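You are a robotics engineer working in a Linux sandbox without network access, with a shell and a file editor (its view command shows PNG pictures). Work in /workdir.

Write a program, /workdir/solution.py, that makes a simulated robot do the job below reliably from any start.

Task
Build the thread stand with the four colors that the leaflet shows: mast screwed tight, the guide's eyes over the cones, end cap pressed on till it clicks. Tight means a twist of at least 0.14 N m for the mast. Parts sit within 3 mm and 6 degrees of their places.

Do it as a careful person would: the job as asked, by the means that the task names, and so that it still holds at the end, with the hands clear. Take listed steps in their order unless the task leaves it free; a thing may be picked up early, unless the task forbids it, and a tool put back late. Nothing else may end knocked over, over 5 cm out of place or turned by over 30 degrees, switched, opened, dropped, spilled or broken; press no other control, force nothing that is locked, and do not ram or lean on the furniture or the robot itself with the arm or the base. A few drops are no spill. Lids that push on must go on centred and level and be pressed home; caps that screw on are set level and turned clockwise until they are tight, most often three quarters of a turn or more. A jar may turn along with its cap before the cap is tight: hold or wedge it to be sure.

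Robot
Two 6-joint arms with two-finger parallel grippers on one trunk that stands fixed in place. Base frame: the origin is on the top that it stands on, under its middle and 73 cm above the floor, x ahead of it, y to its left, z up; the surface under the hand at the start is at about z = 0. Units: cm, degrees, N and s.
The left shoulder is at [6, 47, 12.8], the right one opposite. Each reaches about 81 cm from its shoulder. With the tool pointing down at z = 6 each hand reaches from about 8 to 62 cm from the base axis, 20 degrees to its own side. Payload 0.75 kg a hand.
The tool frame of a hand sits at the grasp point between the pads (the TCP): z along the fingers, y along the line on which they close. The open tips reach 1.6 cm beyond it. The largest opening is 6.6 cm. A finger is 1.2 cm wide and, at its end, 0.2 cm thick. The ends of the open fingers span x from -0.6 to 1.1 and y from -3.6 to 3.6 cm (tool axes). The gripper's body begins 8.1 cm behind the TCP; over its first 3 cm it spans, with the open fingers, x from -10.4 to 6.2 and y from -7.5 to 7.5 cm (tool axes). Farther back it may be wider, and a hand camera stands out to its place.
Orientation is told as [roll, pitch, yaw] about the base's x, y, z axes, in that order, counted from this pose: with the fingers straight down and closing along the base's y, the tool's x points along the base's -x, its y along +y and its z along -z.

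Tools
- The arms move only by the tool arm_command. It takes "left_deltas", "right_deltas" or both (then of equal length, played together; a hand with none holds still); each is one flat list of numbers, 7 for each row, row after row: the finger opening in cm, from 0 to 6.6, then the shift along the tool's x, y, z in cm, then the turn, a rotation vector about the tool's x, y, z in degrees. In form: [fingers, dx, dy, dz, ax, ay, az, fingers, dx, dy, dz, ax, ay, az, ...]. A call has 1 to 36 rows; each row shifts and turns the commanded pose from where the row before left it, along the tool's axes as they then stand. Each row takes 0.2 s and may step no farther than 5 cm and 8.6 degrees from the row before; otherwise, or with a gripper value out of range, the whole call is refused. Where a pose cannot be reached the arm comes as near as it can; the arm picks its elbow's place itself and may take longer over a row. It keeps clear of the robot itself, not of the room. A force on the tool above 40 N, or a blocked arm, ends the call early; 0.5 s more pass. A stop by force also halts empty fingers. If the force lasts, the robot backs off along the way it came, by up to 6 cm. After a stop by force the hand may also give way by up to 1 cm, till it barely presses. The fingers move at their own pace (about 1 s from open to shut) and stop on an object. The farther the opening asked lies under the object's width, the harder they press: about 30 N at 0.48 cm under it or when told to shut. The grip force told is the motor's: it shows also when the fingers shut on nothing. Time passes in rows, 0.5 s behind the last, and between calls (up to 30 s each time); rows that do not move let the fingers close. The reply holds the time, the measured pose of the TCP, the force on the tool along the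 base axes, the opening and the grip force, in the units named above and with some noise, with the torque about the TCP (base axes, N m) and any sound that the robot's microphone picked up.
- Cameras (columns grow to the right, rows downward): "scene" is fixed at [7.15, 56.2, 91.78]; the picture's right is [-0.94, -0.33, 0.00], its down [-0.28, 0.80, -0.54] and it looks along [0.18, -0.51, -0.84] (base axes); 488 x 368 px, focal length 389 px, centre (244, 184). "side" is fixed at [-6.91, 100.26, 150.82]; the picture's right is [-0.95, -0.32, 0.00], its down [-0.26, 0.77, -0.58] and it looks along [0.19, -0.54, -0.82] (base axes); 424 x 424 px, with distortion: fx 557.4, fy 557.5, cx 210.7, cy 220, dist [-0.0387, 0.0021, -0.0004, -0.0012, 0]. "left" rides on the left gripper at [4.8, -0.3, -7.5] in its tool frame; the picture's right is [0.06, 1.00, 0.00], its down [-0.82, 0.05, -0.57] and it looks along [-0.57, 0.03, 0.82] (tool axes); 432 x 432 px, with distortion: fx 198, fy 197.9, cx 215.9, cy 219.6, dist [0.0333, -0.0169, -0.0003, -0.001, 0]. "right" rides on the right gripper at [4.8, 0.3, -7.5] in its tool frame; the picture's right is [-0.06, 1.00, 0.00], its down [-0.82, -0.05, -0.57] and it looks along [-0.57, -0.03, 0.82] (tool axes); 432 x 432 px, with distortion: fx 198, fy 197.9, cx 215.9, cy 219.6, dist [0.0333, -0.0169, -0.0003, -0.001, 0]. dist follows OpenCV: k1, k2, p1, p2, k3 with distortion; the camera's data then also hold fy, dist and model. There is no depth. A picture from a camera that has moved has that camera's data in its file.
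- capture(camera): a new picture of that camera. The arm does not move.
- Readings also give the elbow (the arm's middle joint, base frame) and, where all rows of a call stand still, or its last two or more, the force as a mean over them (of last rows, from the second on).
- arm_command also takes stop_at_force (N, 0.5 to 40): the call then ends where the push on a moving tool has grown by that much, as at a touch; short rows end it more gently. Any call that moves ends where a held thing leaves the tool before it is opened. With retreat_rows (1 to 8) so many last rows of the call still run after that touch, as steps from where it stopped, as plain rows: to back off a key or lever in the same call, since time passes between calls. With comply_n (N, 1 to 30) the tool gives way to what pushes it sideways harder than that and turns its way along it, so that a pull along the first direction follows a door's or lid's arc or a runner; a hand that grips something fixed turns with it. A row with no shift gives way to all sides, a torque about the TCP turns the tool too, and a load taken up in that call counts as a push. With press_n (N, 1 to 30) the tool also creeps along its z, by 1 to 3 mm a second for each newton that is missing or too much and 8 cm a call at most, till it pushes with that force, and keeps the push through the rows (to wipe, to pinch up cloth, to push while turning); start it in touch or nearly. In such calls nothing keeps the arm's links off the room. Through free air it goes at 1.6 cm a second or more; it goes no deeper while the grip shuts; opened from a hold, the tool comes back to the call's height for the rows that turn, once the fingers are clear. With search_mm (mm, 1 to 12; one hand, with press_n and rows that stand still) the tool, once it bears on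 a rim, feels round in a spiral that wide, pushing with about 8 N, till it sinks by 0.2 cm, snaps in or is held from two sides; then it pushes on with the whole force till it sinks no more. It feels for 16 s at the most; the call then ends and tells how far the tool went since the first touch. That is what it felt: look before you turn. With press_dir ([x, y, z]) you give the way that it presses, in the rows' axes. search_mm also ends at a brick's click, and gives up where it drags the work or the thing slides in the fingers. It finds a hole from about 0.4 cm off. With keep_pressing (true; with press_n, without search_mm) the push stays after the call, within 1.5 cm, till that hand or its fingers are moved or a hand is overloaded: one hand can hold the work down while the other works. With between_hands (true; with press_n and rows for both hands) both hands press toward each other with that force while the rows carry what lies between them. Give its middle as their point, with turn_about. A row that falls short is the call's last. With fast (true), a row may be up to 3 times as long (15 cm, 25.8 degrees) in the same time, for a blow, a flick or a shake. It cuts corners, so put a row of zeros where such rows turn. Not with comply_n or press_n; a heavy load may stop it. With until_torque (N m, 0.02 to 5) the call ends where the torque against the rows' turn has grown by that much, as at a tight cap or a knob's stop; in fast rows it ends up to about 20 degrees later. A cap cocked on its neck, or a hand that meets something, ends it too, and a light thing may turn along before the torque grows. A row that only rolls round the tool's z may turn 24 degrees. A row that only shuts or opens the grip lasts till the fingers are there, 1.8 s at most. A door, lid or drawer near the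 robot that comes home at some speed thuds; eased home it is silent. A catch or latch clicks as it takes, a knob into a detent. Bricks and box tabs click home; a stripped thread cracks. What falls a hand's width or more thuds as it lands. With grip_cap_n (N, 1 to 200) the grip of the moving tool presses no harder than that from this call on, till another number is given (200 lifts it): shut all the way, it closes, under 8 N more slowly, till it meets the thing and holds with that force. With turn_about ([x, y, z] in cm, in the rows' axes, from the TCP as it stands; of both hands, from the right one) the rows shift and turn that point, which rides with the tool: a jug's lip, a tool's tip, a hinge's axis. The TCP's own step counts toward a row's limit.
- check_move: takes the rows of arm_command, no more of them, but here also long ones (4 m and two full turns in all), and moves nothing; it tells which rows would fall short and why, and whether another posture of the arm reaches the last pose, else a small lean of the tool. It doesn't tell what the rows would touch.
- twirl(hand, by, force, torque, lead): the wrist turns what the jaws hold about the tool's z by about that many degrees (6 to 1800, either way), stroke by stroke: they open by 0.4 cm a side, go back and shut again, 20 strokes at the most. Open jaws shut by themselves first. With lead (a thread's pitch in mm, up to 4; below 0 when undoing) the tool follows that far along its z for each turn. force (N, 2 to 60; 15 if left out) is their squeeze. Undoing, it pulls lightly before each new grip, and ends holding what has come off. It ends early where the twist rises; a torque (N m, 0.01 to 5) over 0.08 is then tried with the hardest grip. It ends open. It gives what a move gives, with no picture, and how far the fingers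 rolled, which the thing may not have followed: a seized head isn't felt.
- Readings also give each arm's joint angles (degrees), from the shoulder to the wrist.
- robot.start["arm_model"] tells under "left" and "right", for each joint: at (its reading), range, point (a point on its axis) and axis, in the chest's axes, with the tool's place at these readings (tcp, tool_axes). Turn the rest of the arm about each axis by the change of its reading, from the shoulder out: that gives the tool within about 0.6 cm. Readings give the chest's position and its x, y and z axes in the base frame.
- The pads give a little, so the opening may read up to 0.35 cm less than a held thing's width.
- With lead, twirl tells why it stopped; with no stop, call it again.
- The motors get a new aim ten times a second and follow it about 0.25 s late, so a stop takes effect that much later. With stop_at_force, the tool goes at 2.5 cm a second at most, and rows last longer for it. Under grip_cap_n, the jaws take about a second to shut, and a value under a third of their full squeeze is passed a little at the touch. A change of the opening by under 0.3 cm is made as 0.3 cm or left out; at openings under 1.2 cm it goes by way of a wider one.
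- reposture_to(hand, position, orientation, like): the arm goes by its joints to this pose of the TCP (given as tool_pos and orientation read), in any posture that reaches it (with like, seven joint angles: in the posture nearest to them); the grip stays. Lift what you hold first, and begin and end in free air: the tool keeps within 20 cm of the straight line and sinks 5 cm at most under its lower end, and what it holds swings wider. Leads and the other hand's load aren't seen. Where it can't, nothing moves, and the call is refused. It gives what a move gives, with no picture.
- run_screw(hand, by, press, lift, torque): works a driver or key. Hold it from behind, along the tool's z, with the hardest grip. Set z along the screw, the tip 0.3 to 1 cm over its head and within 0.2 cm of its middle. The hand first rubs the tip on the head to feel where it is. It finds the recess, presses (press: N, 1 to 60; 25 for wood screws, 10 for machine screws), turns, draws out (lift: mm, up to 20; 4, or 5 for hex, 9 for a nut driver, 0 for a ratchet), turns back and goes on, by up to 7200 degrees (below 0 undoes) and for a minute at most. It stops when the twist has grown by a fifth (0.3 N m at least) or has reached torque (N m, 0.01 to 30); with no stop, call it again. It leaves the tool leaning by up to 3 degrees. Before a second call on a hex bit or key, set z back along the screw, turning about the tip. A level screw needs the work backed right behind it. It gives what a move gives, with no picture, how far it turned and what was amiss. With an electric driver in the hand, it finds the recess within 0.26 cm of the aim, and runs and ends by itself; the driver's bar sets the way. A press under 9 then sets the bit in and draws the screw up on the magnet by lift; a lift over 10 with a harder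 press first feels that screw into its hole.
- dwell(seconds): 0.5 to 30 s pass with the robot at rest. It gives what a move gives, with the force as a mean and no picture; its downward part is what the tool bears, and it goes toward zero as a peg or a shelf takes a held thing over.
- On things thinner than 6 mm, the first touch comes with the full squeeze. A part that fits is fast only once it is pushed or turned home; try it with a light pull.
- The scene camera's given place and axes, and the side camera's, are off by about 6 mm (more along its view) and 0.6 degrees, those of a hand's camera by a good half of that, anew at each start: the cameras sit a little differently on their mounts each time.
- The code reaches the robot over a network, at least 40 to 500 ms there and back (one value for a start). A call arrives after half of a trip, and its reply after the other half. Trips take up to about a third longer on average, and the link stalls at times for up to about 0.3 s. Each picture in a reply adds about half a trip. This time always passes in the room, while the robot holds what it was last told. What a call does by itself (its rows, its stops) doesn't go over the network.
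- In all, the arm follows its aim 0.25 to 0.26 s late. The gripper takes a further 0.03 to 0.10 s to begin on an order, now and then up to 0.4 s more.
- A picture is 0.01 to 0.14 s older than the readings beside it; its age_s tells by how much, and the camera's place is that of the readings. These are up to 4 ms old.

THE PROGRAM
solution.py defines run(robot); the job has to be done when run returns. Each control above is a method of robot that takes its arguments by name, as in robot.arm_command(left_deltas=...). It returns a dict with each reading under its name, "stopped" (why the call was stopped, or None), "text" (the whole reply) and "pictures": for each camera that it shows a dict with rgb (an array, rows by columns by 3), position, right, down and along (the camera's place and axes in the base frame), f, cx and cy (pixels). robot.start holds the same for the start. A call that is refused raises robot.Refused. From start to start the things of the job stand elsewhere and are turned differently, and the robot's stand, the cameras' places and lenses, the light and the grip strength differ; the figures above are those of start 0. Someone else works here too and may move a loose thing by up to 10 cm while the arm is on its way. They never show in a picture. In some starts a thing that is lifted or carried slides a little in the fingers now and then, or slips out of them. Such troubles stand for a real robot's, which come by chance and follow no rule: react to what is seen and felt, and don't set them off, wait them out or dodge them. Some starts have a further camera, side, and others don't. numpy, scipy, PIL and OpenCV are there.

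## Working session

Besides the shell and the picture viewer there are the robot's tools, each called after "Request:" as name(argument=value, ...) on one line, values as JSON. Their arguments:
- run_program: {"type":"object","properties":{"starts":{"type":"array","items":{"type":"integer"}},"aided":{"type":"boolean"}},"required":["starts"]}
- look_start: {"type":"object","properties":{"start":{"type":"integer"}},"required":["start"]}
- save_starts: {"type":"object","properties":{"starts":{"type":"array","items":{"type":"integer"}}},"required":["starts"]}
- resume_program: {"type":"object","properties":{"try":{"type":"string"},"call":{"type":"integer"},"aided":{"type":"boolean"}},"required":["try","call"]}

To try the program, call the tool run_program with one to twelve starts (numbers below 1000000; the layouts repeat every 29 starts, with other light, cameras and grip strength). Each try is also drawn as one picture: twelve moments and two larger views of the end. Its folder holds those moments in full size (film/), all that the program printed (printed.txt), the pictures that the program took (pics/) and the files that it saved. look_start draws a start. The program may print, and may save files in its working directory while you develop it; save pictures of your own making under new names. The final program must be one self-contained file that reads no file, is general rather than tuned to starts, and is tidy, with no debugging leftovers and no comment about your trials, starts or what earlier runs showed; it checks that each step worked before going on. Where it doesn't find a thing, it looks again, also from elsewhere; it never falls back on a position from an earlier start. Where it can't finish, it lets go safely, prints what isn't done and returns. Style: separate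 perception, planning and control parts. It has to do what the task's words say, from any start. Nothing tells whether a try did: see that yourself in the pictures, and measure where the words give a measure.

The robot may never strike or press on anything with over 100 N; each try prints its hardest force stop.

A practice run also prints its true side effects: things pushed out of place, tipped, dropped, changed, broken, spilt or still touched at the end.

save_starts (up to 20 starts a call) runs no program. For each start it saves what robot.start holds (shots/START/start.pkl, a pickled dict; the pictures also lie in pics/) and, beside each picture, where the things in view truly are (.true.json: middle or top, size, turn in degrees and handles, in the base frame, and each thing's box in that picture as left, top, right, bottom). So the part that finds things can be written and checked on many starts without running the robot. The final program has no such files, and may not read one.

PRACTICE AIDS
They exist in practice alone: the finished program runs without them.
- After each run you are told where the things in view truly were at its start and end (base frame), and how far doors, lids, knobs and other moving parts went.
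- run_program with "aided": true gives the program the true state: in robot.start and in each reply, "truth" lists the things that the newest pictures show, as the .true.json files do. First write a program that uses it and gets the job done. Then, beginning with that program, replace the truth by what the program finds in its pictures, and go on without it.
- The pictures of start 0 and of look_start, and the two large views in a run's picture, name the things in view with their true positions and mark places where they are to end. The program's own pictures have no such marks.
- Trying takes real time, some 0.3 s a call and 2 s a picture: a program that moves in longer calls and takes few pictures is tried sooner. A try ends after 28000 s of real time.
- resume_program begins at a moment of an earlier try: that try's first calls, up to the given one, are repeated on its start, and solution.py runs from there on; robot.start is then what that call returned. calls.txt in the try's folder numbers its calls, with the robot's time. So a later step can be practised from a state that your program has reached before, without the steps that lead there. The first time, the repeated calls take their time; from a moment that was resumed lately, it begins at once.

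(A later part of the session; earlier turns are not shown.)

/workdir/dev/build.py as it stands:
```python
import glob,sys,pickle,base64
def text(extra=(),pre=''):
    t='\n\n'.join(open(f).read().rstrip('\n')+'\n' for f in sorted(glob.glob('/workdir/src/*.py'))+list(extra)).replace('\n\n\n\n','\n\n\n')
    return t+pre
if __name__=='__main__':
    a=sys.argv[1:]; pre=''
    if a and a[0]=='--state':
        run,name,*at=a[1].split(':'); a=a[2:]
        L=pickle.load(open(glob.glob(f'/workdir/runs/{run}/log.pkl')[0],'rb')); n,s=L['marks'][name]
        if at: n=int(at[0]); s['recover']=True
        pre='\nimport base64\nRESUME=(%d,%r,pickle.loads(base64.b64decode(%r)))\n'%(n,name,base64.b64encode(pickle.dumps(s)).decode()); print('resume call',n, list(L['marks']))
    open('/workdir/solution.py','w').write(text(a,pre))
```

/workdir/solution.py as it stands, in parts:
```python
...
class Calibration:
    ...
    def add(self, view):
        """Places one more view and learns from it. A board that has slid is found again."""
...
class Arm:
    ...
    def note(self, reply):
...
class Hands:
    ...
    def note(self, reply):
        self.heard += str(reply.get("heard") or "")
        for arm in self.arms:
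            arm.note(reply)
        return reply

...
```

```bash
cd /workdir && python3 dev/build.py && sed -n 80,170p src/10_geometry.py && cat src/30_camera.py
```

```text
    def turned(self, vector, about=None):
        """Turned by a rotation vector (base axes) about a point, by default its own."""
        about = self.p if about is None else about
        turn = rot(vector)
        return Pose(about + turn @ (self.p - about), turn @ self.R)

    def toward(self, other, share):
        return Pose(self.p + share * (other.p - self.p), self.R @ rot(share * rotvec(self.R.T @ other.R)))

    @property
    def axis(self):
        return self.R[:, 2]

    @property
    def tilt(self):
        return angle_between(self.axis, UP)

    @property
    def yaw(self):
        return heading(self.R[:, 0])


def flat_pose(x, y, z, yaw=0.0):
    return Pose((x, y, z), rot(UP * yaw))


def tool_pose(position, yaw, lean=0.0):
    """Fingers down, leaning by `lean` degrees toward the direction `yaw`."""
    return Pose(position, rot(UP * yaw) @ rot([0.0, -lean, 0.0]) @ TOOL_DOWN)


class Chain:
    """Kinematics of one arm in the frame of its readings."""
    JOINTS = [0, 1, 3, 4, 5, 6]

    def __init__(self, start, hand):
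        model = start["arm_model"][hand]
        chest = Pose(start["chest position"], np.array(start["chest axes"]).T)
        self.home = np.array(model["at"])[self.JOINTS]
        self.limits = np.array(model["range"])[self.JOINTS]
        self.points = chest(np.array(model["point"])[self.JOINTS])
        self.axes = unit(np.array(model["axis"])[self.JOINTS] @ chest.R.T)
        u, _, vt = np.linalg.svd(np.array(model["tool_axes"]).T)
        self.tool = chest @ Pose(model["tcp"], u @ vt)
        self.shoulder = self.points[1]
        self.wrist = self.tool.local(self.points[4])

    @staticmethod
    def screws(axes, points, angles):
        """The motion made by turning about each axis in turn, and the axes as it leaves them."""
        R, p = np.eye(3), np.zeros(3)
        new_axes, new_points = np.empty((6, 3)), np.empty((6, 3))
        for j in range(6):
            new_axes[j], new_points[j] = R @ axes[j], R @ points[j] + p
            turn = rot(axes[j] * angles[j])
            p, R = p + R @ (points[j] - turn @ points[j]), R @ turn
        return Pose(p, R), new_axes, new_points

    def forward(self, q):
        motion, axes, points = self.screws(self.axes, self.points, q - self.home)
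        return motion @ self.tool, axes, points

    def inverse(self, pose):
        """Joint angles for a tool pose (elbow up, wrist not flipped), or None if it is too far."""
        waist, lift, bend, twist, pitch, roll = self.axes
        upper, fore = self.points[2] - self.shoulder, self.points[4] - self.points[2]
        goal = pose(self.wrist) - self.shoulder
        cosine = (goal @ goal - upper @ upper - fore @ fore) / (2 * np.sqrt((upper @ upper) * (fore @ fore)))
        if abs(cosine) >= 1:
            return None
        turn = np.zeros(6)
        bent, pitched = angle_about(bend, upper, fore), angle_about(pitch, twist, roll)
        turn[0] = angle_about(waist, upper + fore, goal)
        turn[2] = np.sign(bent) * np.degrees(np.arccos(cosine)) - bent
        turn[1] = angle_about(lift, upper + rot(bend * turn[2]) @ fore, rot(-waist * turn[0]) @ goal)
        rest = (rot(waist * turn[0]) @ rot(lift * turn[1]) @ rot(bend * turn[2])).T @ pose.R @ self.tool.R.T
        turn[4] = np.sign(pitched) * angle_between(twist, rest @ roll) - pitched
        turn[3] = angle_about(twist, rot(pitch * turn[4]) @ roll, rest @ roll)
        turn[5] = angle_about(roll, pitch, (rot(twist * turn[3]) @ rot(pitch * turn[4])).T @ rest @ pitch)
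        return wrap(self.home + turn)

    @staticmethod
    def jacobian(axes, points, point):
        """Turn (degrees) and shift (cm) of a point on the tool for a degree of each joint."""
        return np.vstack([axes.T, np.radians(cross(axes, point - points)).T])
# ======================================================================================
# Perception: pictures and self-calibration
# ======================================================================================
BOARD_TOP = 0.9
BOARD_HALF = np.array([13.5, 45.0])
BOARD_COLOUR = np.array([76.0, 112.0, 93.0])
PAPER_WHITE = 205.0
BOARD_GRID = 5.08
BOARD_GRID_ORIGIN = np.array([2.16, 2.54])

# Balanced colour, how far its hue strays, and how much darker and lighter it gets (log scale).
MATERIALS = {
    "board": ((70, 104, 86), 0.07, 0.4, 0.2),
    "table": ((171, 163, 132), 0.04, 0.3, 0.2),
    "yellow": ((142, 109, 26), 0.25, 0.4, 0.3),
    "beige": ((134, 115, 82), 0.06, 0.3, 0.25),
    "red": ((111, 32, 26), 0.2, 0.4, 0.4),
    "blue": ((32, 44, 71), 0.12, 0.4, 0.3),
    "white": ((165, 163, 156), 0.05, 0.25, 0.4),
    "slate": ((60, 61, 63), 0.05, 0.25, 0.25),
    "black": ((28, 28, 27), 0.08, 0.8, 0.2),
}


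def sample(image, uv):
    """Bilinear look-up of an image at an array of pixel positions."""
    flat = np.asarray(uv, np.float32).reshape(-1, 2)
    count = len(flat)
    flat = np.vstack([flat, np.zeros((256 - count % 256, 2), np.float32)]).reshape(-1, 256, 2)
    values = cv2.remap(image, flat, None, cv2.INTER_LINEAR, borderMode=cv2.BORDER_REPLICATE)
    return values.reshape((-1,) + image.shape[2:])[:count].reshape(np.shape(uv)[:-1] + image.shape[2:])


def blur(image, sigma):
    return cv2.GaussianBlur(image, (0, 0), sigma)


def grow(mask, pixels):
    """A mask grown by so many pixels, or shrunk if the number is negative."""
    kernel = cv2.getStructuringElement(cv2.MORPH_ELLIPSE, (2 * abs(pixels) + 1,) * 2)
    return (cv2.dilate if pixels > 0 else cv2.erode)(mask.astype(np.uint8), kernel) > 0


def peak_offsets(score, offsets, curve=None):
    """For each row, where the score peaks (between samples) and how high."""
    curve = score if curve is None else curve
    k = np.clip(score.argmax(1), 1, score.shape[1] - 2)
    i = np.arange(len(k))
    a, b, c = curve[i, k - 1], curve[i, k], curve[i, k + 1]
    fine = np.clip(0.5 * (a - c) / np.minimum(a - 2 * b + c, -1e-9), -1, 1)
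    return offsets[k] + fine * (offsets[1] - offsets[0]), score[i, k]


def material_odds(colour):
    """Likelihood of each material for balanced colours (an array that ends in r, g, b)."""
    logs = np.log(np.asarray(colour, np.float32) + 10)
    redness, blueness = logs[..., 0] - logs[..., 1], logs[..., 2] - logs[..., 1]
    light = logs.mean(-1)
    odds = {}
    for name, (rgb, hue_spread, darker, lighter) in MATERIALS.items():
        r, g, b = (float(v) for v in np.log(np.array(rgb) + 10.0))
        off = light - (r + g + b) / 3
        cost = (((redness - (r - g)) ** 2 + (blueness - (b - g)) ** 2) / hue_spread ** 2
                + np.where(off < 0, off / darker, off / lighter) ** 2)
        odds[name] = (1 + cost / 5) ** -4 / (hue_spread * 10)
    total = sum(odds.values()) + 1e-4
    return {name: value / total for name, value in odds.items()}


class View:
    """One picture with its lens and its place. `pose` is the best estimate of the true place."""

    def __init__(self, picture, hand, q, tool, opening):
        self.pixels, self.gains = np.asarray(picture["rgb"], np.uint8), np.ones(3)
        u, _, vt = np.linalg.svd(np.array([picture["right"], picture["down"], picture["along"]], float).T)
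        self.read = self.pose = Pose(picture["position"], u @ vt)
        self.focal = np.array([picture["f"], picture.get("fy", picture["f"])], float)
        self.centre = np.array([picture["cx"], picture["cy"]], float) - 0.5
        self.dist = np.array(picture.get("dist", np.zeros(5)), float)
        self.size = np.array(self.pixels.shape[1::-1])
        self.hand, self.q, self.opening = hand, q, opening
        self.read_tool = self.tool = tool
        self.carried, self.cache = [], {}

    @property
    def rgb(self):
        return self.pixels.astype(np.float32)

    @property
    def colour(self):
        """The picture without its exposure and colour cast."""
        return self.pixels * self.gains.astype(np.float32)

    def _distort(self, xy):
        k1, k2, p1, p2, k3 = self.dist
        x, y = xy[..., 0], xy[..., 1]
        r2 = np.minimum(x * x + y * y, 2.8)
        k = 1 + r2 * (k1 + r2 * (k2 + r2 * k3))
        return np.stack([x * k + 2 * p1 * x * y + p2 * (r2 + 2 * x * x),
                         y * k + p1 * (r2 + 2 * y * y) + 2 * p2 * x * y], -1)

    def project(self, points):
        """Pixel positions of points; those behind the camera land far outside the picture."""
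        local = self.pose.local(points)
        depth = local[..., 2:]
        uv = self._distort(local[..., :2] / np.maximum(depth, 0.5)) * self.focal + self.centre
        return np.where(depth > 0.5, np.clip(uv, -2000, 2000), -2000.0)

    def lens_rays(self, uv):
        seen = (np.asarray(uv, float) - self.centre) / self.focal
        xy = seen
        for _ in range(4):
            xy = xy + seen - self._distort(xy)
        return np.concatenate([xy, np.ones_like(xy[..., :1])], -1)

    def rays(self, uv):
        return self.lens_rays(uv) @ self.pose.R.T

    def on_level(self, uv, z):
        rays = self.rays(uv)
        return self.pose.p + rays * ((z - self.pose.p[2]) / np.minimum(rays[..., 2:], -1e-3))

    def inside(self, uv, margin=1.0):
        return ((uv >= margin) & (uv <= self.size - 1 - margin)).all(-1)

    def green(self):
        if "green" not in self.cache:
            r, g, b = np.moveaxis(blur(self.rgb, 0.8) + 2, -1, 0)
            self.cache["green"] = grow(grow((g > 1.15 * r) & (g > 1.05 * b) & (g > 18), -1), 1)
        return self.cache["green"]

    def balance(self, gains):
        """Takes out exposure and colour cast by the board's green, or else with the gains given."""
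        bare = grow(self.green(), -2)
        if bare.sum() > 1500:
            pixels = self.rgb[bare]
            lit = pixels[pixels[:, 1] >= np.percentile(pixels[:, 1], 40)]
            gains = BOARD_COLOUR / np.median(lit, axis=0)
        self.gains = gains
        return gains

    def tone(self):
        """The picture on a scale in which equal steps are about equally telling."""
        if "tone" not in self.cache:
            level = self.colour.mean(2, keepdims=True)
            self.cache["tone"] = (0.5 * self.colour + 1.5 * (self.colour - level)) / 60.0
        return self.cache["tone"]

    def light(self):
        """For each pixel, how likely it shows a lit face and not a hole."""
        if "light" not in self.cache:
            self.cache["light"] = np.clip((self.colour[..., 0] - 60) / 70, 0, 1)
        return self.cache["light"]

    def share(self, *materials):
        """For each pixel, how likely it shows one of these materials."""
        if "materials" not in self.cache:
            odds = material_odds(blur(self.colour, 0.7))
            self.cache["materials"] = {name: (255 * value).astype(np.uint8) for name, value in odds.items()}
        if self.cache.get("asked") != materials:
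            self.cache["asked"] = materials
            self.cache["share"] = sum(self.cache["materials"][name] / np.float32(255) for name in materials)
        return self.cache["share"]


def board_rim_points(view):
    """Pixels where the green board meets the bare table, with their outward normals."""
    green = view.green()
    if green.sum() < 200:
        return np.zeros((0, 2)), np.zeros((0, 2))
    r, g, b = np.moveaxis(blur(view.colour, 0.8) + 2, -1, 0)
    tan = (r > 0.9 * g) & (r < 1.2 * g) & (b < 0.89 * g) & (b > 0.6 * g)
    table = (tan | (view.rgb.max(2) > 248)) & (g > 1.1 * np.median(g[green]))
    soft = blur(green.astype(np.float32), 2.0)
    v, u = (index[::3] for index in np.nonzero(green & ~grow(green, -1)))
    uv = np.stack([u, v], 1).astype(float)
    normal = -unit(np.stack([cv2.Sobel(soft, cv2.CV_32F, 1, 0)[v, u], cv2.Sobel(soft, cv2.CV_32F, 0, 1)[v, u]], 1))

    def across(image, offsets):
        return sample(image.astype(np.float32), uv[:, None] + normal[:, None] * np.array(offsets)[:, None])

    keep = ((across(table, [4, 6, 8, 11]).mean(1) > 0.7) & (across(green, [-2, -4]).mean(1) > 0.7)
            & (across(green, range(5, 30, 2)).max(1) < 0.3) & view.inside(uv, 5))
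    offsets = np.arange(-3, 3.01, 0.5)
    profile = across(blur(view.rgb[..., 0], 0.7), offsets)
    shift, _ = peak_offsets(profile[:, 2:] - profile[:, :-2], offsets[1:-1])
    return (uv + normal * shift[:, None])[keep], normal[keep]


def board_grid_points(view, board, reach):
    """Pixels on the board's printed grid near where it is expected: (pixels, axis, coordinate)."""
    pieces = []
    for axis in (0, 1):
        lines = BOARD_GRID_ORIGIN[axis] + BOARD_GRID * np.arange(-10, 10)
        along = np.arange(1.75 - BOARD_HALF[1 - axis], BOARD_HALF[1 - axis] - 1.2, 2.5)
        for line in lines[np.abs(lines) < BOARD_HALF[axis] - 0.8]:
            pieces += [(line, s, 0, 0) if axis == 0 else (s, line, 0, 1) for s in along]
    pieces = np.array(pieces)
    middle = board(pieces[:, :3])
    near = view.inside(view.project(middle), 8) & (np.linalg.norm(middle - view.pose.p, axis=1) < 44)
    pieces, middle = pieces[near], middle[near]
    axis = pieces[:, 3].astype(int)
    if len(pieces) == 0:
        return np.zeros((0, 2)), axis, np.zeros(0)
    line = view.project(middle[:, None] + board.R.T[1 - axis][:, None] * np.linspace(-1.2, 1.2, 17)[:, None])
    normal = unit(line[:, -1] - line[:, 0]) @ np.array([[0.0, 1.0], [-1.0, 0.0]])
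    offsets = np.arange(-reach - 3, reach + 3.01, 0.5)
    uv = line[:, None] + normal[:, None, None] * offsets[:, None, None]
    light = ndimage.gaussian_filter1d(sample(np.log(view.rgb.sum(2) + 12), uv).mean(2), 1.0, axis=1)
    bare = (sample(grow(view.green(), -1).astype(np.float32), uv) * view.inside(uv)).min(2)
    mid = light[:, 5:-5]
    ridge = mid - (light[:, 2:-8] + light[:, 8:-2]) / 2
    score = np.minimum(1.5 * ridge, 2 * np.minimum(mid - light[:, :-10], mid - light[:, 10:]))
    score *= ndimage.minimum_filter1d(bare, 11, axis=1)[:, 5:-5] > 0.5
    shift, strength = peak_offsets(score, offsets[5:-5], ridge)
    keep = (strength > 0.012) & (np.abs(shift) < reach)
    return ((line[:, 8] + normal * shift[:, None])[keep], axis[keep], pieces[np.arange(len(axis)), axis][keep])


class Calibration:
    """Estimates each arm's joint offsets, sag and camera mount, and the board's place, from the
    board's rim and grid in the hand cameras' pictures."""
    ARM_MEAN = np.r_[np.zeros(12), 0.05, -0.35, -0.4, np.zeros(3)]
    ARM_SPREAD = np.r_[1.0, 0.8, 0.8, 2.5, 2.0, 3.5, [0.35] * 3, 0.35, 0.35, 0.5, 0.06, 0.15, 0.25, [0.08] * 3]
    PICTURE_SPREAD = np.r_[[0.05] * 3, [0.03] * 3]
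    SIZE = len(ARM_MEAN)

    def __init__(self, chains):
        self.chains = chains
        self.slot = {hand: slice(i * self.SIZE, (i + 1) * self.SIZE) for i, hand in enumerate(chains)}
        self.x = np.r_[self.ARM_MEAN, self.ARM_MEAN, np.zeros(3)]
        self.mean = self.x.copy()
        self.info = np.diag(np.r_[self.ARM_SPREAD, self.ARM_SPREAD, 10.0, 10.0, 10.0] ** -2.0)

    @property
    def board(self):
        return flat_pose(self.x[-3], self.x[-2], BOARD_TOP, self.x[-1])

    def _terms(self, hand, q):
        """The joints' true angles less their readings at this posture, and what they depend on."""
        tool, axes, points = self.chains[hand].forward(q)
        masses = [((points[1] + points[2]) / 2, 0.08), ((points[2] + points[4]) / 2, 0.07), (tool([-1, 0, -11]), 0.08)]
        load = np.zeros((6, 3))
        for k, j in enumerate((1, 2, 4)):
            load[j, k] = sum(m * cross(at - points[j], -UP) @ axes[j] for at, m in masses[k:])
        x = self.x[self.slot[hand]]
        return x[:6] + load @ x[12:15], tool, axes, points, load

    def offsets(self, hand, q):
        return self._terms(hand, q)[0]

    def shift(self, hand):
        return self.x[self.slot[hand]][15:18]

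    def _predict(self, view):
        """Sets the view's place from the model; returns how its place on the board varies with x."""
        offsets, tool, axes, points, load = self._terms(view.hand, view.q)
        error = Chain.screws(axes, points, offsets)[0].shifted(self.shift(view.hand))
        x = self.x[self.slot[view.hand]]
        view.pose = error @ view.read.turned(tool.R @ x[6:9]).shifted(tool.R @ x[9:12])
        view.tool = error @ view.read_tool
        joints = Chain.jacobian(axes, points, view.read.p)
        basis = np.zeros((6, len(self.x)))
        basis[:, self.slot[view.hand]] = np.hstack([joints, np.kron(np.eye(2), tool.R),
                                                    joints @ load, np.eye(6)[:, 3:]])
        basis[3, -3] = basis[4, -2] = -1.0
        basis[:, -1:] = -Chain.jacobian(UP[None], self.board.p[None], view.pose.p)
        return basis

    def _lines(self, view, uv, axis, value):
        """Misfit in pixels of points that should lie on lines of the board, and its derivatives."""
        board = self.board
        rays = view.rays(uv)
        arm = rays * ((BOARD_TOP - view.pose.p[2]) / np.minimum(rays[:, 2:], -1e-3))
        normal = board.R.T[axis]
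        slope = normal - UP * (np.sum(normal * rays, 1) / np.minimum(rays[:, 2], -1e-3))[:, None]
        pixel = np.linalg.norm((slope @ view.pose.R)[:, :2], axis=1) * (arm @ view.pose.axis) / view.focal[0]
        misfit = np.sum((view.pose.p + arm - board.p) * normal, 1) - value
        return misfit / pixel, np.hstack([np.radians(cross(arm, slope)), slope]) / pixel[:, None]

    def _evidence(self, view, scale, grid_reach):
        """Normal equations for the view's place from the rim and the grid. Things on the board make
        false rims inside it only, so while the fit is rough, what lies outside counts for more."""
        if "rim" not in view.cache:
            view.cache["rim"] = board_rim_points(view)
        uv, normal = view.cache["rim"]
        at = self.board.local(view.on_level(uv, BOARD_TOP))
        out = self.board.local(view.on_level(uv + normal, BOARD_TOP)) - at
        axis = (np.abs(out[:, 1]) > np.abs(out[:, 0])).astype(int)
        i = np.arange(len(uv))
        value = np.sign(out[i, axis]) * (BOARD_HALF[axis] - 0.04)
        keep = (np.abs(at[i, axis] - value) < 7) & (np.linalg.norm(self.board(at) - view.pose.p, axis=1) < 60)
        sets = [(uv[keep], axis[keep], value[keep], 0.9, 3.0 if scale > 2 else 1.0)]
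        if grid_reach:
            view.cache["grid"] = board_grid_points(view, self.board, grid_reach)
        if "grid" in view.cache:
            sets.append(view.cache["grid"] + (0.3, 1.0))
        H, g, misfits = np.zeros((6, 6)), np.zeros(6), []
        for uv, axis, value, noise, outside in sets:
            misfit, slope = self._lines(view, uv, axis, value)
            reach = scale * np.where(misfit * value > 0, outside, 1.0)
            weight = 1 / (1 + (misfit / reach) ** 2) ** 2 / max(noise, scale) ** 2
            H += slope.T @ (slope * weight[:, None])
            g += slope.T @ (misfit * weight)
            misfits.append(np.abs(misfit))
        view.misfit = np.concatenate(misfits)
        return H, g

    def _step(self, views, scale, grid_reach=0):
        """One Gauss-Newton step; returns the information that the views and the prior hold."""
        info, pull = self.info.copy(), self.info @ (self.x - self.mean)
        for view in views:
            basis = self._predict(view)
            H, g = self._evidence(view, scale, grid_reach)
            soften = np.linalg.inv(np.eye(6) + H * self.PICTURE_SPREAD ** 2)
            info += basis.T @ soften @ H @ basis
            pull += basis.T @ soften @ g
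        self.x = self.x - np.linalg.solve(info, pull)
        return info

    def _polish(self, view):
        self._predict(view)
        H, g = self._evidence(view, 0.6, 0)
        step = -np.linalg.solve(H + np.diag(self.PICTURE_SPREAD ** -2.0), g)
        nudge = view.pose.turned(step[:3]).shifted(step[3:]) @ view.pose.inverse()
        view.pose, view.tool = nudge @ view.pose, nudge @ view.tool

    def seed_board(self, views):
        """Places the board roughly, from the green that the views show."""
        points = []
        for view in views:
            self._predict(view)
            v, u = np.nonzero(grow(view.green(), -3)[::4, ::4])
            found = view.on_level(np.stack([u, v], 1) * 4.0, BOARD_TOP)
            points.append(found[np.linalg.norm(found - view.pose.p, axis=1) < 55, :2])
        cells = np.unique(np.round(np.vstack(points)), axis=0)
        if len(cells) < 300:
            raise Trouble("the work board is not in sight")
        along = np.linalg.svd(cells - cells.mean(0), full_matrices=False)[2][0]
        frame = flat_pose(0, 0, 0, heading(along * np.sign(along[1])) - 90)
        low, high = np.percentile(cells @ frame.R[:2, :2], [1, 99], axis=0)
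        self.x[-3:] = self.mean[-3:] = np.r_[frame.R[:2, :2] @ (low + high) / 2, frame.yaw]

    def solve(self, views):
        """Calibrates from scratch on a set of views; returns the share of their points that fit."""
        self.__init__(self.chains)
        self.seed_board(views)
        for view in views:
            view.cache.pop("grid", None)
        for scale, reach in ((40, 0), (20, 0), (10, 0), (5, 0), (3, 0), (1.5, 0), (2, 4), (1, 0), (0.7, 2), (0.6, 0)):
            info = self._step(views, scale, reach)
        self.info, self.mean = info, self.x.copy()
        for view in views:
            self._polish(view)
        return min(np.mean(np.concatenate([view.misfit for view in views if view.hand == hand]) < 1.2)
                   for hand in self.chains)

    def add(self, view):
        """Places one more view and learns from it. A board that has slid is found again."""
        self._predict(view)
        self._evidence(view, 1.0, 0)
        if len(view.misfit) > 25 and np.percentile(view.misfit, 30) > 1.5:
            spread = np.linalg.inv(self.info)
            spread[-3:, -3:] += np.eye(3) * 4.0
            self.info = np.linalg.inv(spread)
            for scale in (12, 6, 3):
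                self._step([view], scale)
        for scale, reach in ((1.5, 3), (0.8, 0), (0.6, 0)):
            info = self._step([view], scale, reach)
        self.info, self.mean = info, self.x.copy()
        self._polish(view)
```

```bash
cd /workdir && cat src/40_fit.py src/50_find.py; python3 - <<'E'
import ast,re,collections
t=open('solution.py').read(); tree=ast.parse(t)
names=collections.Counter(re.findall(r'[A-Za-z_]\w*',t))
defs=set()
for n in ast.walk(tree):
    if isinstance(n,(ast.FunctionDef,ast.ClassDef)): defs.add(n.name)
    elif isinstance(n,ast.Name) and isinstance(n.ctx,ast.Store): defs.add(n.id)
    elif isinstance(n,ast.Attribute) and isinstance(n.ctx,ast.Store): defs.add(n.attr)
    elif isinstance(n,ast.arg): defs.add(n.arg)
print('used once:',[d for d in defs if names[d]==1])
print([l for l in t.split('\n') if re.search(r'open\(|imread|imwrite|pickle|truth|start \d|trial|TODO',l)])
E
```

```text
# ======================================================================================
# Perception: fitting shapes to pictures
# ======================================================================================
QUARTER_TURN = np.array([[0.0, -1.0], [1.0, 0.0]])


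def before_lens(local, nearest=0.7):
    """The part of a convex piece, in a camera's frame, that lies ahead of it."""
    ahead = local[:, 2] > nearest
    a, b = local[ahead][::len(local) // 200 + 1, None], local[~ahead][::len(local) // 200 + 1]
    cuts = a + (b - a) * (nearest - a[..., 2:]) / (b[:, 2:] - a[..., 2:])
    return np.vstack([local[ahead], cuts.reshape(-1, 3)])


def hulls_of(view, pieces):
    """Outlines of convex pieces in the undistorted picture: (corners, their points in space)."""
    found = []
    for points in pieces:
        local = before_lens(view.pose.local(points))
        if len(local) >= 3:
            xy = local[:, :2] / local[:, 2:] * view.focal[0]
            order = cv2.convexHull(xy.astype(np.float32), returnPoints=False)[:, 0]
            if len(order) >= 3:
                found.append((xy[order], view.pose(local[order])))
    return found


def covered(xy, corners, margin):
    """Which points lie in a convex outline grown by a margin (pixels)."""
    hit = ((xy > corners.min(0) - margin - 1) & (xy < corners.max(0) + margin + 1)).all(1)
    if hit.any():
        out = unit(np.roll(corners, -1, 0) - corners) @ QUARTER_TURN
        hit[hit] = (xy[hit] @ out.T - np.sum(corners * out, 1)).max(1) < margin
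    return hit


def finger_hulls(view):
    if "fingers" not in view.cache:
        view.cache["fingers"] = hulls_of(view, [view.tool(p) for p in finger_shape(round(view.opening, 1)).pieces])
    return view.cache["fingers"]


def blockers(view, others, target=None):
    """Outlines of the fingers, their load and those other parts that may stand in front of a point."""
    limit = np.inf if target is None else np.linalg.norm(target - view.pose.p)
    pieces = [part.pose(piece) for part in [*others, *view.carried] for piece in part.shape.solids
              if part.shape not in (BASE, PEG_BLOCK, LEAFLET)]
    return finger_hulls(view) + hulls_of(view, [p for p in pieces if np.linalg.norm(p.mean(0) - view.pose.p) < limit])


def look_alike_hulls(view, shape, others):
    """Outlines of the parts against which a shape doesn't stand out."""
    return hulls_of(view, [part.pose(piece) for part in others for piece in part.shape.pieces
                           if part.shape is not LEAFLET and set(shape.materials) & set(part.shape.materials)])


def hidden(view, points, hulls, margin=3.0):
    """Which points lie outside the picture or behind one of these outlines."""
    local = view.pose.local(points)
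    xy = local[:, :2] / np.maximum(local[:, 2:], 0.5) * view.focal[0]
    out = ~view.inside(view.project(points), 4)
    for corners, _ in hulls:
        out |= covered(xy, corners, margin)
    return out


def contour(view, pieces, in_front, masks=(), spacing=2.5, margin=3.0):
    """Points along the joint outline of convex pieces, with their outward normals in the picture.
    What lies behind the outlines `in_front`, or within those of the `masks`, is left out."""
    hulls = hulls_of(view, pieces)
    points, normals = [np.zeros((0, 3))], [np.zeros((0, 2))]
    for hull in hulls:
        corners, space = (np.vstack([loop, loop[:1]]) for loop in hull)
        beyond = (np.abs(corners) > view.size / 2) * np.sign(corners)
        in_sight = ~(beyond[1:] * beyond[:-1] > 0).any(1)
        sides = np.minimum(np.linalg.norm(np.diff(corners, axis=0), axis=1), 400)
        length = np.r_[0, np.cumsum(sides * in_sight + 1e-6)]
        count = int(np.clip(length[-1] / spacing, 16, 300))
        at = np.interp((np.arange(count) + 0.5) * length[-1] / count, length, np.arange(len(length)))
        edge = np.minimum(at.astype(int), len(corners) - 2)
        along = space[edge + 1] - space[edge]
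        found = space[edge] + along * (at - edge)[:, None]
        normal = unit(view.project(found + 0.01 * unit(along)) - view.project(found)) @ QUARTER_TURN
        keep = ~hidden(view, found, in_front, margin) & (length[-1] > 20)
        local = view.pose.local(found)
        xy = local[:, :2] / local[:, 2:] * view.focal[0]
        for other, _ in hulls:
            keep &= ~covered(xy + normal, other, 0.0)
        for other, _ in masks:
            keep &= ~covered(xy, other, 1.0)
        points.append(found[keep])
        normals.append(normal[keep])
    return np.vstack(points), np.vstack(normals)


def find_edges(view, uv, normal, inside, reach, faint=False):
    """Along each normal, the colour step that leaves the region `inside`, or any step where there is no
    such region or its edge is faint: (offset, quality)."""
    offsets = np.arange(-reach - 3, reach + 3.01, 0.5)
    tangent = normal @ QUARTER_TURN
    lines = (uv[:, None, None] + normal[:, None, None] * offsets[:, None, None]
             + tangent[:, None, None] * np.array([[-1.0], [0.0], [1.0]]))
    colour = ndimage.gaussian_filter1d(sample(view.tone(), lines).mean(2), 1.2, axis=1)
    step = np.linalg.norm(colour[:, 7:-3] - colour[:, 3:-7], axis=2)
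    score = np.sqrt(step) * 0.5
    if inside is not None:
        member = sample(inside, lines).mean(2)
        leaving = member[:, :-10] + member[:, 1:-9] - member[:, 10:] - member[:, 9:-1]
        score *= np.maximum(leaving, 0.5 * np.reshape(faint, (-1, 1)))
    score *= (step >= np.roll(step, 1, 1)) & (step >= np.roll(step, -1, 1))
    score *= 1 / (1 + (offsets[5:-5] / (1.5 * reach)) ** 2)
    shift, strength = peak_offsets(score, offsets[5:-5], step)
    return shift, np.clip(strength / 0.25, 0, 1) ** 2 * view.inside(uv + normal * shift[:, None], 3)


def outlines(view, shape, pose, in_front, alike):
    """The edges that a shape should show: (points, normals, the region that they bound or None, which
    points may be too faint to see). Faint are shiny pieces and what stands before the outlines `alike`."""
    def faces_camera(rim, facing):
        return (pose.R @ facing) @ unit(view.pose.p - pose(rim.mean(0))) > 0.3

    masks = hulls_of(view, [pose(piece) for piece in shape.plain])
    points, normals = contour(view, [pose(piece) for piece in shape.pieces], in_front, masks)
    found = [(points, normals, view.share(*shape.materials), hidden(view, points, alike, 1.0)),
             contour(view, [pose(piece) for piece in shape.shiny], in_front, spacing=1.5) + (None, True)]
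    for rim, facing in shape.holes:
        if faces_camera(rim, facing):
            points, normals = contour(view, [pose(rim)], in_front)
            found.append((points, -normals, view.light(), False))
    for rim, facing in shape.rims:
        # From closer by, a rim shows double.
        if faces_camera(rim, facing) and np.linalg.norm(view.pose.p - pose(rim.mean(0))) > 11:
            over = [pose(piece) for piece in shape.pieces + shape.plain
                    if (piece @ facing).min() > rim[0] @ facing - 0.01]
            found.append(contour(view, [pose(rim)], in_front + hulls_of(view, over), (), 1.0, 1.0) + (None, False))
    for wire in shape.wires:
        if np.linalg.norm(view.pose.p - pose(wire.mean(0))) < 14.5:
            body = hulls_of(view, [pose(piece) for piece in shape.pieces])
            found.append(contour(view, [pose(wire)], in_front + body, spacing=2.0) + (None, True))
    return [edges for edges in found if len(edges[0]) >= 6]


class Fit:
    """A fitted pose with the share of the outline that bears it out, how many points that is, a grade
    that also counts how closely they do, and its support: what speaks for it less what speaks against it."""

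    def __init__(self, pose, misfits=()):
        misfits = np.r_[misfits, np.inf]
        self.pose, self.share, self.count = pose, np.mean(misfits < 1.0), int(np.sum(misfits < 1.0))
        self.grade = np.mean(1 / (1 + (misfits / 0.7) ** 2))
        self.support = (self.grade - 0.35) * len(misfits)

    def holds(self, share=0.55, count=25):
        return self.share >= share and self.count >= count


def best_fit(fits):
    return max(fits, key=lambda fit: fit.grade)


def fit_pose(views, shape, prior, spread, others=(), reaches=(6, 3, 2), start=None, pivot=(0, 0, 0)):
    """Moves a shape until its outline lies on the edges in the pictures. `spread` is how far it may stray
    from the prior pose: turn (degrees) about its point `pivot`, and shift (cm), along the base's axes."""
    pose, weights = start or prior, np.array(spread, float) ** -2.0
    target = None if shape is BASE else pose(shape.pieces[0].mean(0))
    obstructions = [(blockers(view, others, target), look_alike_hulls(view, shape, others)) for view in views]
    for reach in reaches:
        slopes, misfits, qualities, faint = [], [], [], []
        for view, (in_front, alike) in zip(views, obstructions):
            for points, normal, inside, excused in outlines(view, shape, pose, in_front, alike):
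                uv = view.project(points)
                offset, quality = find_edges(view, uv, normal, inside, reach, excused)
                push = np.stack([np.sum((view.project(points + 0.01 * e) - uv) * normal, 1)
                                 for e in np.eye(3)], 1) / 0.01
                slopes.append(np.hstack([np.radians(cross(points - pose(pivot), push)), push]))
                misfits.append(offset)
                qualities.append(quality)
                faint.append(np.broadcast_to(excused, len(points)))
        if not slopes:
            return Fit(pose)
        slope, misfit, quality = np.vstack(slopes), np.concatenate(misfits), np.concatenate(qualities)
        strayed, step = np.r_[rotvec(pose.R @ prior.R.T), pose(pivot) - prior(pivot)], np.zeros(6)
        for scale in reach * np.array([1.0, 0.6, 0.4, 0.3, 0.25]):
            weight = quality / (1 + ((misfit - slope @ step) / scale) ** 2) ** 2 / max(scale, 1.0) ** 2
            step = np.linalg.solve(slope.T @ (slope * weight[:, None]) + np.diag(weights),
                                   slope.T @ (misfit * weight) - weights * strayed)
        pose = pose.turned(step[:3], pose(pivot)).shifted(step[3:])
    left = np.where(quality > 0.3, np.abs(misfit - slope @ step), np.inf)
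    return Fit(pose, left[(left < 1.0) | ~np.concatenate(faint)])
# ======================================================================================
# Perception: finding things
# ======================================================================================
def ground_height(board, points):
    """Height of the board or the table under each point."""
    return BOARD_TOP * (np.abs(board.local(points)[..., :2]) < BOARD_HALF + 0.3).all(-1)


def clear_pixels(view, others=()):
    """Which pixels show neither the fingers nor one of these parts."""
    mask = np.ones(view.size[::-1], np.uint8)
    for corners, _ in blockers(view, others):
        sides = np.linspace(corners, np.roll(corners, -1, 0), 8, axis=1).reshape(-1, 2) / view.focal[0]
        outline = view.project(view.pose(np.c_[sides, np.ones(len(sides))]))
        cv2.fillPoly(mask, [np.round(outline).astype(np.int32)], 0)
    return grow(mask, -4)


class MaterialMap:
    """For a grid of places at any height: how well the pictures agree that a material is there."""
    STEP = 0.7

    def __init__(self, views, low, high, others=()):
        self.views, self.clear = views, [clear_pixels(view, others) for view in views]
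        self.grid = np.stack(np.meshgrid(*(np.arange(a, b, self.STEP) for a, b in zip(low, high)), indexing="ij"), -1)
        self.pixels, self.maps = {}, {}

    def _sights(self, z):
        if z not in self.pixels:
            points = np.dstack([self.grid, np.full(self.grid.shape[:2], z)]).reshape(-1, 3)
            self.pixels[z] = []
            for view, clear in zip(self.views, self.clear):
                uv = view.project(points)
                u, v = np.clip(np.round(uv), 0, view.size - 1).astype(np.int16).T
                far = np.linalg.norm(points - view.pose.p, axis=-1)
                weight = view.inside(uv) * clear[v, u] * np.clip(1.6 - far / 45, 0, 1)
                seen = weight > 0
                self.pixels[z].append((seen, v[seen], u[seen], weight[seen].astype(np.float32)))
        return self.pixels[z]

    def level(self, materials, z):
        key = (materials, round(z / self.STEP) * self.STEP)
        if key not in self.maps:
            votes, voters = np.zeros((2, self.grid[..., 0].size), np.float32)
            for view, (seen, v, u, weight) in zip(self.views, self._sights(key[1])):
                votes[seen] += view.share(*materials)[v, u] * weight
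                voters[seen] += weight
            self.maps[key] = (votes / (voters + 0.15)).reshape(self.grid.shape[:2])
        return self.maps[key]

    def match(self, materials, points):
        """For each place of the grid, the mean agreement at these points when shifted there."""
        total = np.zeros(self.grid.shape[:2], np.float32)
        for x, y, z in points:
            shift = np.array([[1, 0, -y / self.STEP], [0, 1, -x / self.STEP]])
            total += cv2.warpAffine(self.level(materials, z), shift, total.shape[::-1], flags=cv2.INTER_NEAREST)
        return total / len(points)


def rest_poses(shape):
    """The ways in which a shape can lie on level ground, with its middle over the origin."""
    for tilt in shape.rests:
        for yaw in [0] if shape.spins and tilt % 180 == 0 else range(0, 360, 20 if shape.spins else 6):
            turn = rot(UP * yaw) @ rot([0, tilt, 0])
            yield Pose(-np.r_[(turn @ shape.middle)[:2], (shape.corners @ turn[2]).min()], turn)


def guesses(chart, shape, floor):
    """The places of a shape, the likeliest first, each with its likeliest pose for each way to rest."""
    skin = shape.skin[::len(shape.skin) // 70 + 1]
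    poses, scores = list(rest_poses(shape)), []
    for pose in poses:
        points = pose(skin)
        around = np.vstack([points + 1.6 * way for way in np.vstack([ring(1.0, 0.0, count=6), UP])])
        around = around[shape.distances(pose.local(around), coloured=True) > 1.1]
        around = around[::len(around) // 40 + 1]
        score = np.zeros(floor.shape)
        for z in np.unique(floor[np.isfinite(floor)]):
            agreement = (chart.match(shape.materials, points + UP * z)
                         - 0.6 * chart.match(shape.materials, around + UP * z))
            score[floor == z] = agreement[floor == z]
        scores.append(score)
    scores = np.array(scores)
    kinds = np.array([(round(pose.tilt), heading(pose.R[:, 1])) for pose in poses])
    while scores.max() > 0.1:
        place = np.unravel_index(scores.argmax(), scores.shape)[1:]
        near = np.linalg.norm(chart.grid - chart.grid[place], axis=-1) < 3.5
        local, options = scores[:, near], []
        while local.max() > 0.55 * scores.max():
            k, i = np.unravel_index(local.argmax(), local.shape)
            options.append(poses[k].shifted(np.r_[chart.grid[near][i], floor[near][i]]))
            local[(kinds[:, 0] == kinds[k, 0]) & (np.abs(wrap(kinds[:, 1] - kinds[k, 1])) < 70)] = -1
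        scores[:, near] = -1
        yield options


def lies_level(shape, pose, board):
    """Whether a thing rests wholly on the board or wholly on the table, in one of its usual ways."""
    corners = pose(shape.corners)
    foot = corners[corners[:, 2] < corners[:, 2].min() + 0.7]
    ground = ground_height(board, np.vstack([foot + way for way in ring(0.4, 0.0, count=4)]))
    return (np.ptp(ground) == 0 and abs(corners[:, 2].min() - ground[0]) < 0.2
            and min(abs(pose.tilt - rest) for rest in shape.rests) < 3)


def rest_spread(shape, pose, board):
    """How far a resting thing may be from a guessed pose. On level ground it can't tilt or sink."""
    if not lies_level(shape, pose, board):
        tilt = 3 if shape is BASE else 12
        return tilt, tilt, 10, 1.0, 1.0, 0.5
    if 45 < pose.tilt < 135:
        return 0.3, 0.3, 15, 1.0, 1.0, 0.05
    return 0.05, 0.05, 0.05 if shape.spins else 5, 1.0, 1.0, 0.03


def fit_resting(views, shape, guessed, room):
    """The best fit of a loose thing from some guessed poses. On the board's rim it may be tipped outward."""
    fits = []
    for pose in guessed:
        at = room.board.local(pose(shape.middle))[:2]
        outward = room.board.R[:, :2] @ (np.sign(at) * (np.abs(at) > BOARD_HALF - 2.5))
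        tipped = shape.spins and outward.any() and not lies_level(shape, pose, room.board)
        for angle in (0, 15, 30) if tipped else (0,):
            start = pose.turned(cross(UP, unit(outward)) * angle, pose(shape.middle))
            fits.append(fit_pose(views, shape, start, rest_spread(shape, start, room.board), room.parts, (8, 5, 3, 2)))
            fits[-1].grade += 0.02 * (pose.tilt < 45)
    return best_fit(fits)


def nearest_views(views, point, count):
    """The views that show a point best."""
    point = np.asarray(point, float)
    seeing = [view for view in views if not hidden(view, point[None], finger_hulls(view), 0.0)[0]]
    return sorted(seeing, key=lambda view: np.linalg.norm(view.pose.p - point))[:count]


def free_floor(chart, room, shape):
    """For each place of a map, the height at which a thing could lie there; infinite where none can."""
    places = np.dstack([chart.grid, np.zeros(chart.grid.shape[:2])]).reshape(-1, 3)
    floor = ground_height(room.board, places)
    places[:, 2] = floor + 1.0
    if shape is LEAFLET:
        floor[room.board.local(places)[:, 0] < BOARD_HALF[0]] = np.inf
    floor[TRUNK.distances(places) < 1] = np.inf
    for foot in room.feet:
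        floor[np.linalg.norm((places - foot)[:, :2], axis=1) < 13] = np.inf
    for part in room.parts:
        floor[part.shape.distances(part.pose.local(places)) < (2.0 if part.shape is LEAFLET else 0.7)] = np.inf
    return floor.reshape(chart.grid.shape[:2])


def find_parts(chart, room, shape, count):
    """Fits of up to `count` things of a shape that the room doesn't hold yet, the best first."""
    def is_new(pose):
        return all(flat_distance(pose(shape.middle), fit.pose(shape.middle)) > 3.5 for fit in fits)

    fits = []
    places = (options for options in guesses(chart, shape, free_floor(chart, room, shape)) if is_new(options[0]))
    for options in itertools.islice(places, count + 8):
        fit = fit_resting(nearest_views(chart.views, options[0](shape.skin.mean(0)), 7), shape, options, room)
        if fit.holds(0.62) and is_new(fit.pose):
            fits.append(fit)
        if sum(fit.share > 0.8 for fit in fits) >= count:
            break
    return sorted(fits, key=lambda fit: -fit.grade)[:count]


def read_colours(views, leaflet, others):
    """The cone colour that the leaflet shows for each pin, or None if the views leave a doubt."""
    patch = np.array(list(itertools.product((-0.15, 0.15), (-0.4, 0.0, 0.4))))
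    known = np.log(np.array([MATERIALS[colour][0] for colour in THREAD_COLOURS]) + 10.0)
    costs = []
    for cones, papers in zip(LEAFLET_CONES, LEAFLET_PAPER):
        seen = []
        for cone, paper, view in ((c, p, view) for c, p in zip(cones, papers) for view in views):
            points = leaflet(on_leaflet(np.array([cone, paper])[:, None] + patch))
            uv = view.project(points)
            size = np.linalg.norm(uv[0, 3] - uv[0, 0]) / 0.3
            if size > 2.5 and not hidden(view, points.reshape(-1, 3), blockers(view, others), 6.0).any():
                ink, white = sample(view.colour, uv).mean(1)
                seen.append((size, np.log(ink / white * PAPER_WHITE + 10)))
        if len(seen) < 2:
            return None
        off = np.median([colour for _, colour in sorted(seen, key=lambda s: -s[0])[:5]], axis=0) - known
        light = off.mean(1, keepdims=True)
        costs.append(np.sum(((off - light) / 0.08) ** 2, 1) + (light[:, 0] / 0.3) ** 2)
    orders = sorted((sum(cost[k] for cost, k in zip(costs, order)), order)
                    for order in itertools.permutations(range(len(THREAD_COLOURS)), len(PINS)))
    return [THREAD_COLOURS[k] for k in orders[0][1]] if orders[1][0] > orders[0][0] + 10 else None
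used once: ['__matmul__', '__call__', 'run']
[]
```

```bash
cd /workdir && python3 dev/build.py && python3 -m py_compile solution.py && cp solution.py final_candidate2.py && rm -rf src_old_069 && cp -r src src_old_069 && md5sum solution.py && wc -l solution.py && grep -c "note.txt" solution.py; df -h /workdir | tail -1
```

```text
7ce94abffa6970e55b6759054abb214a  solution.py
2513 solution.py
0
/dev/vda        252G   12G   70G  15% /
```

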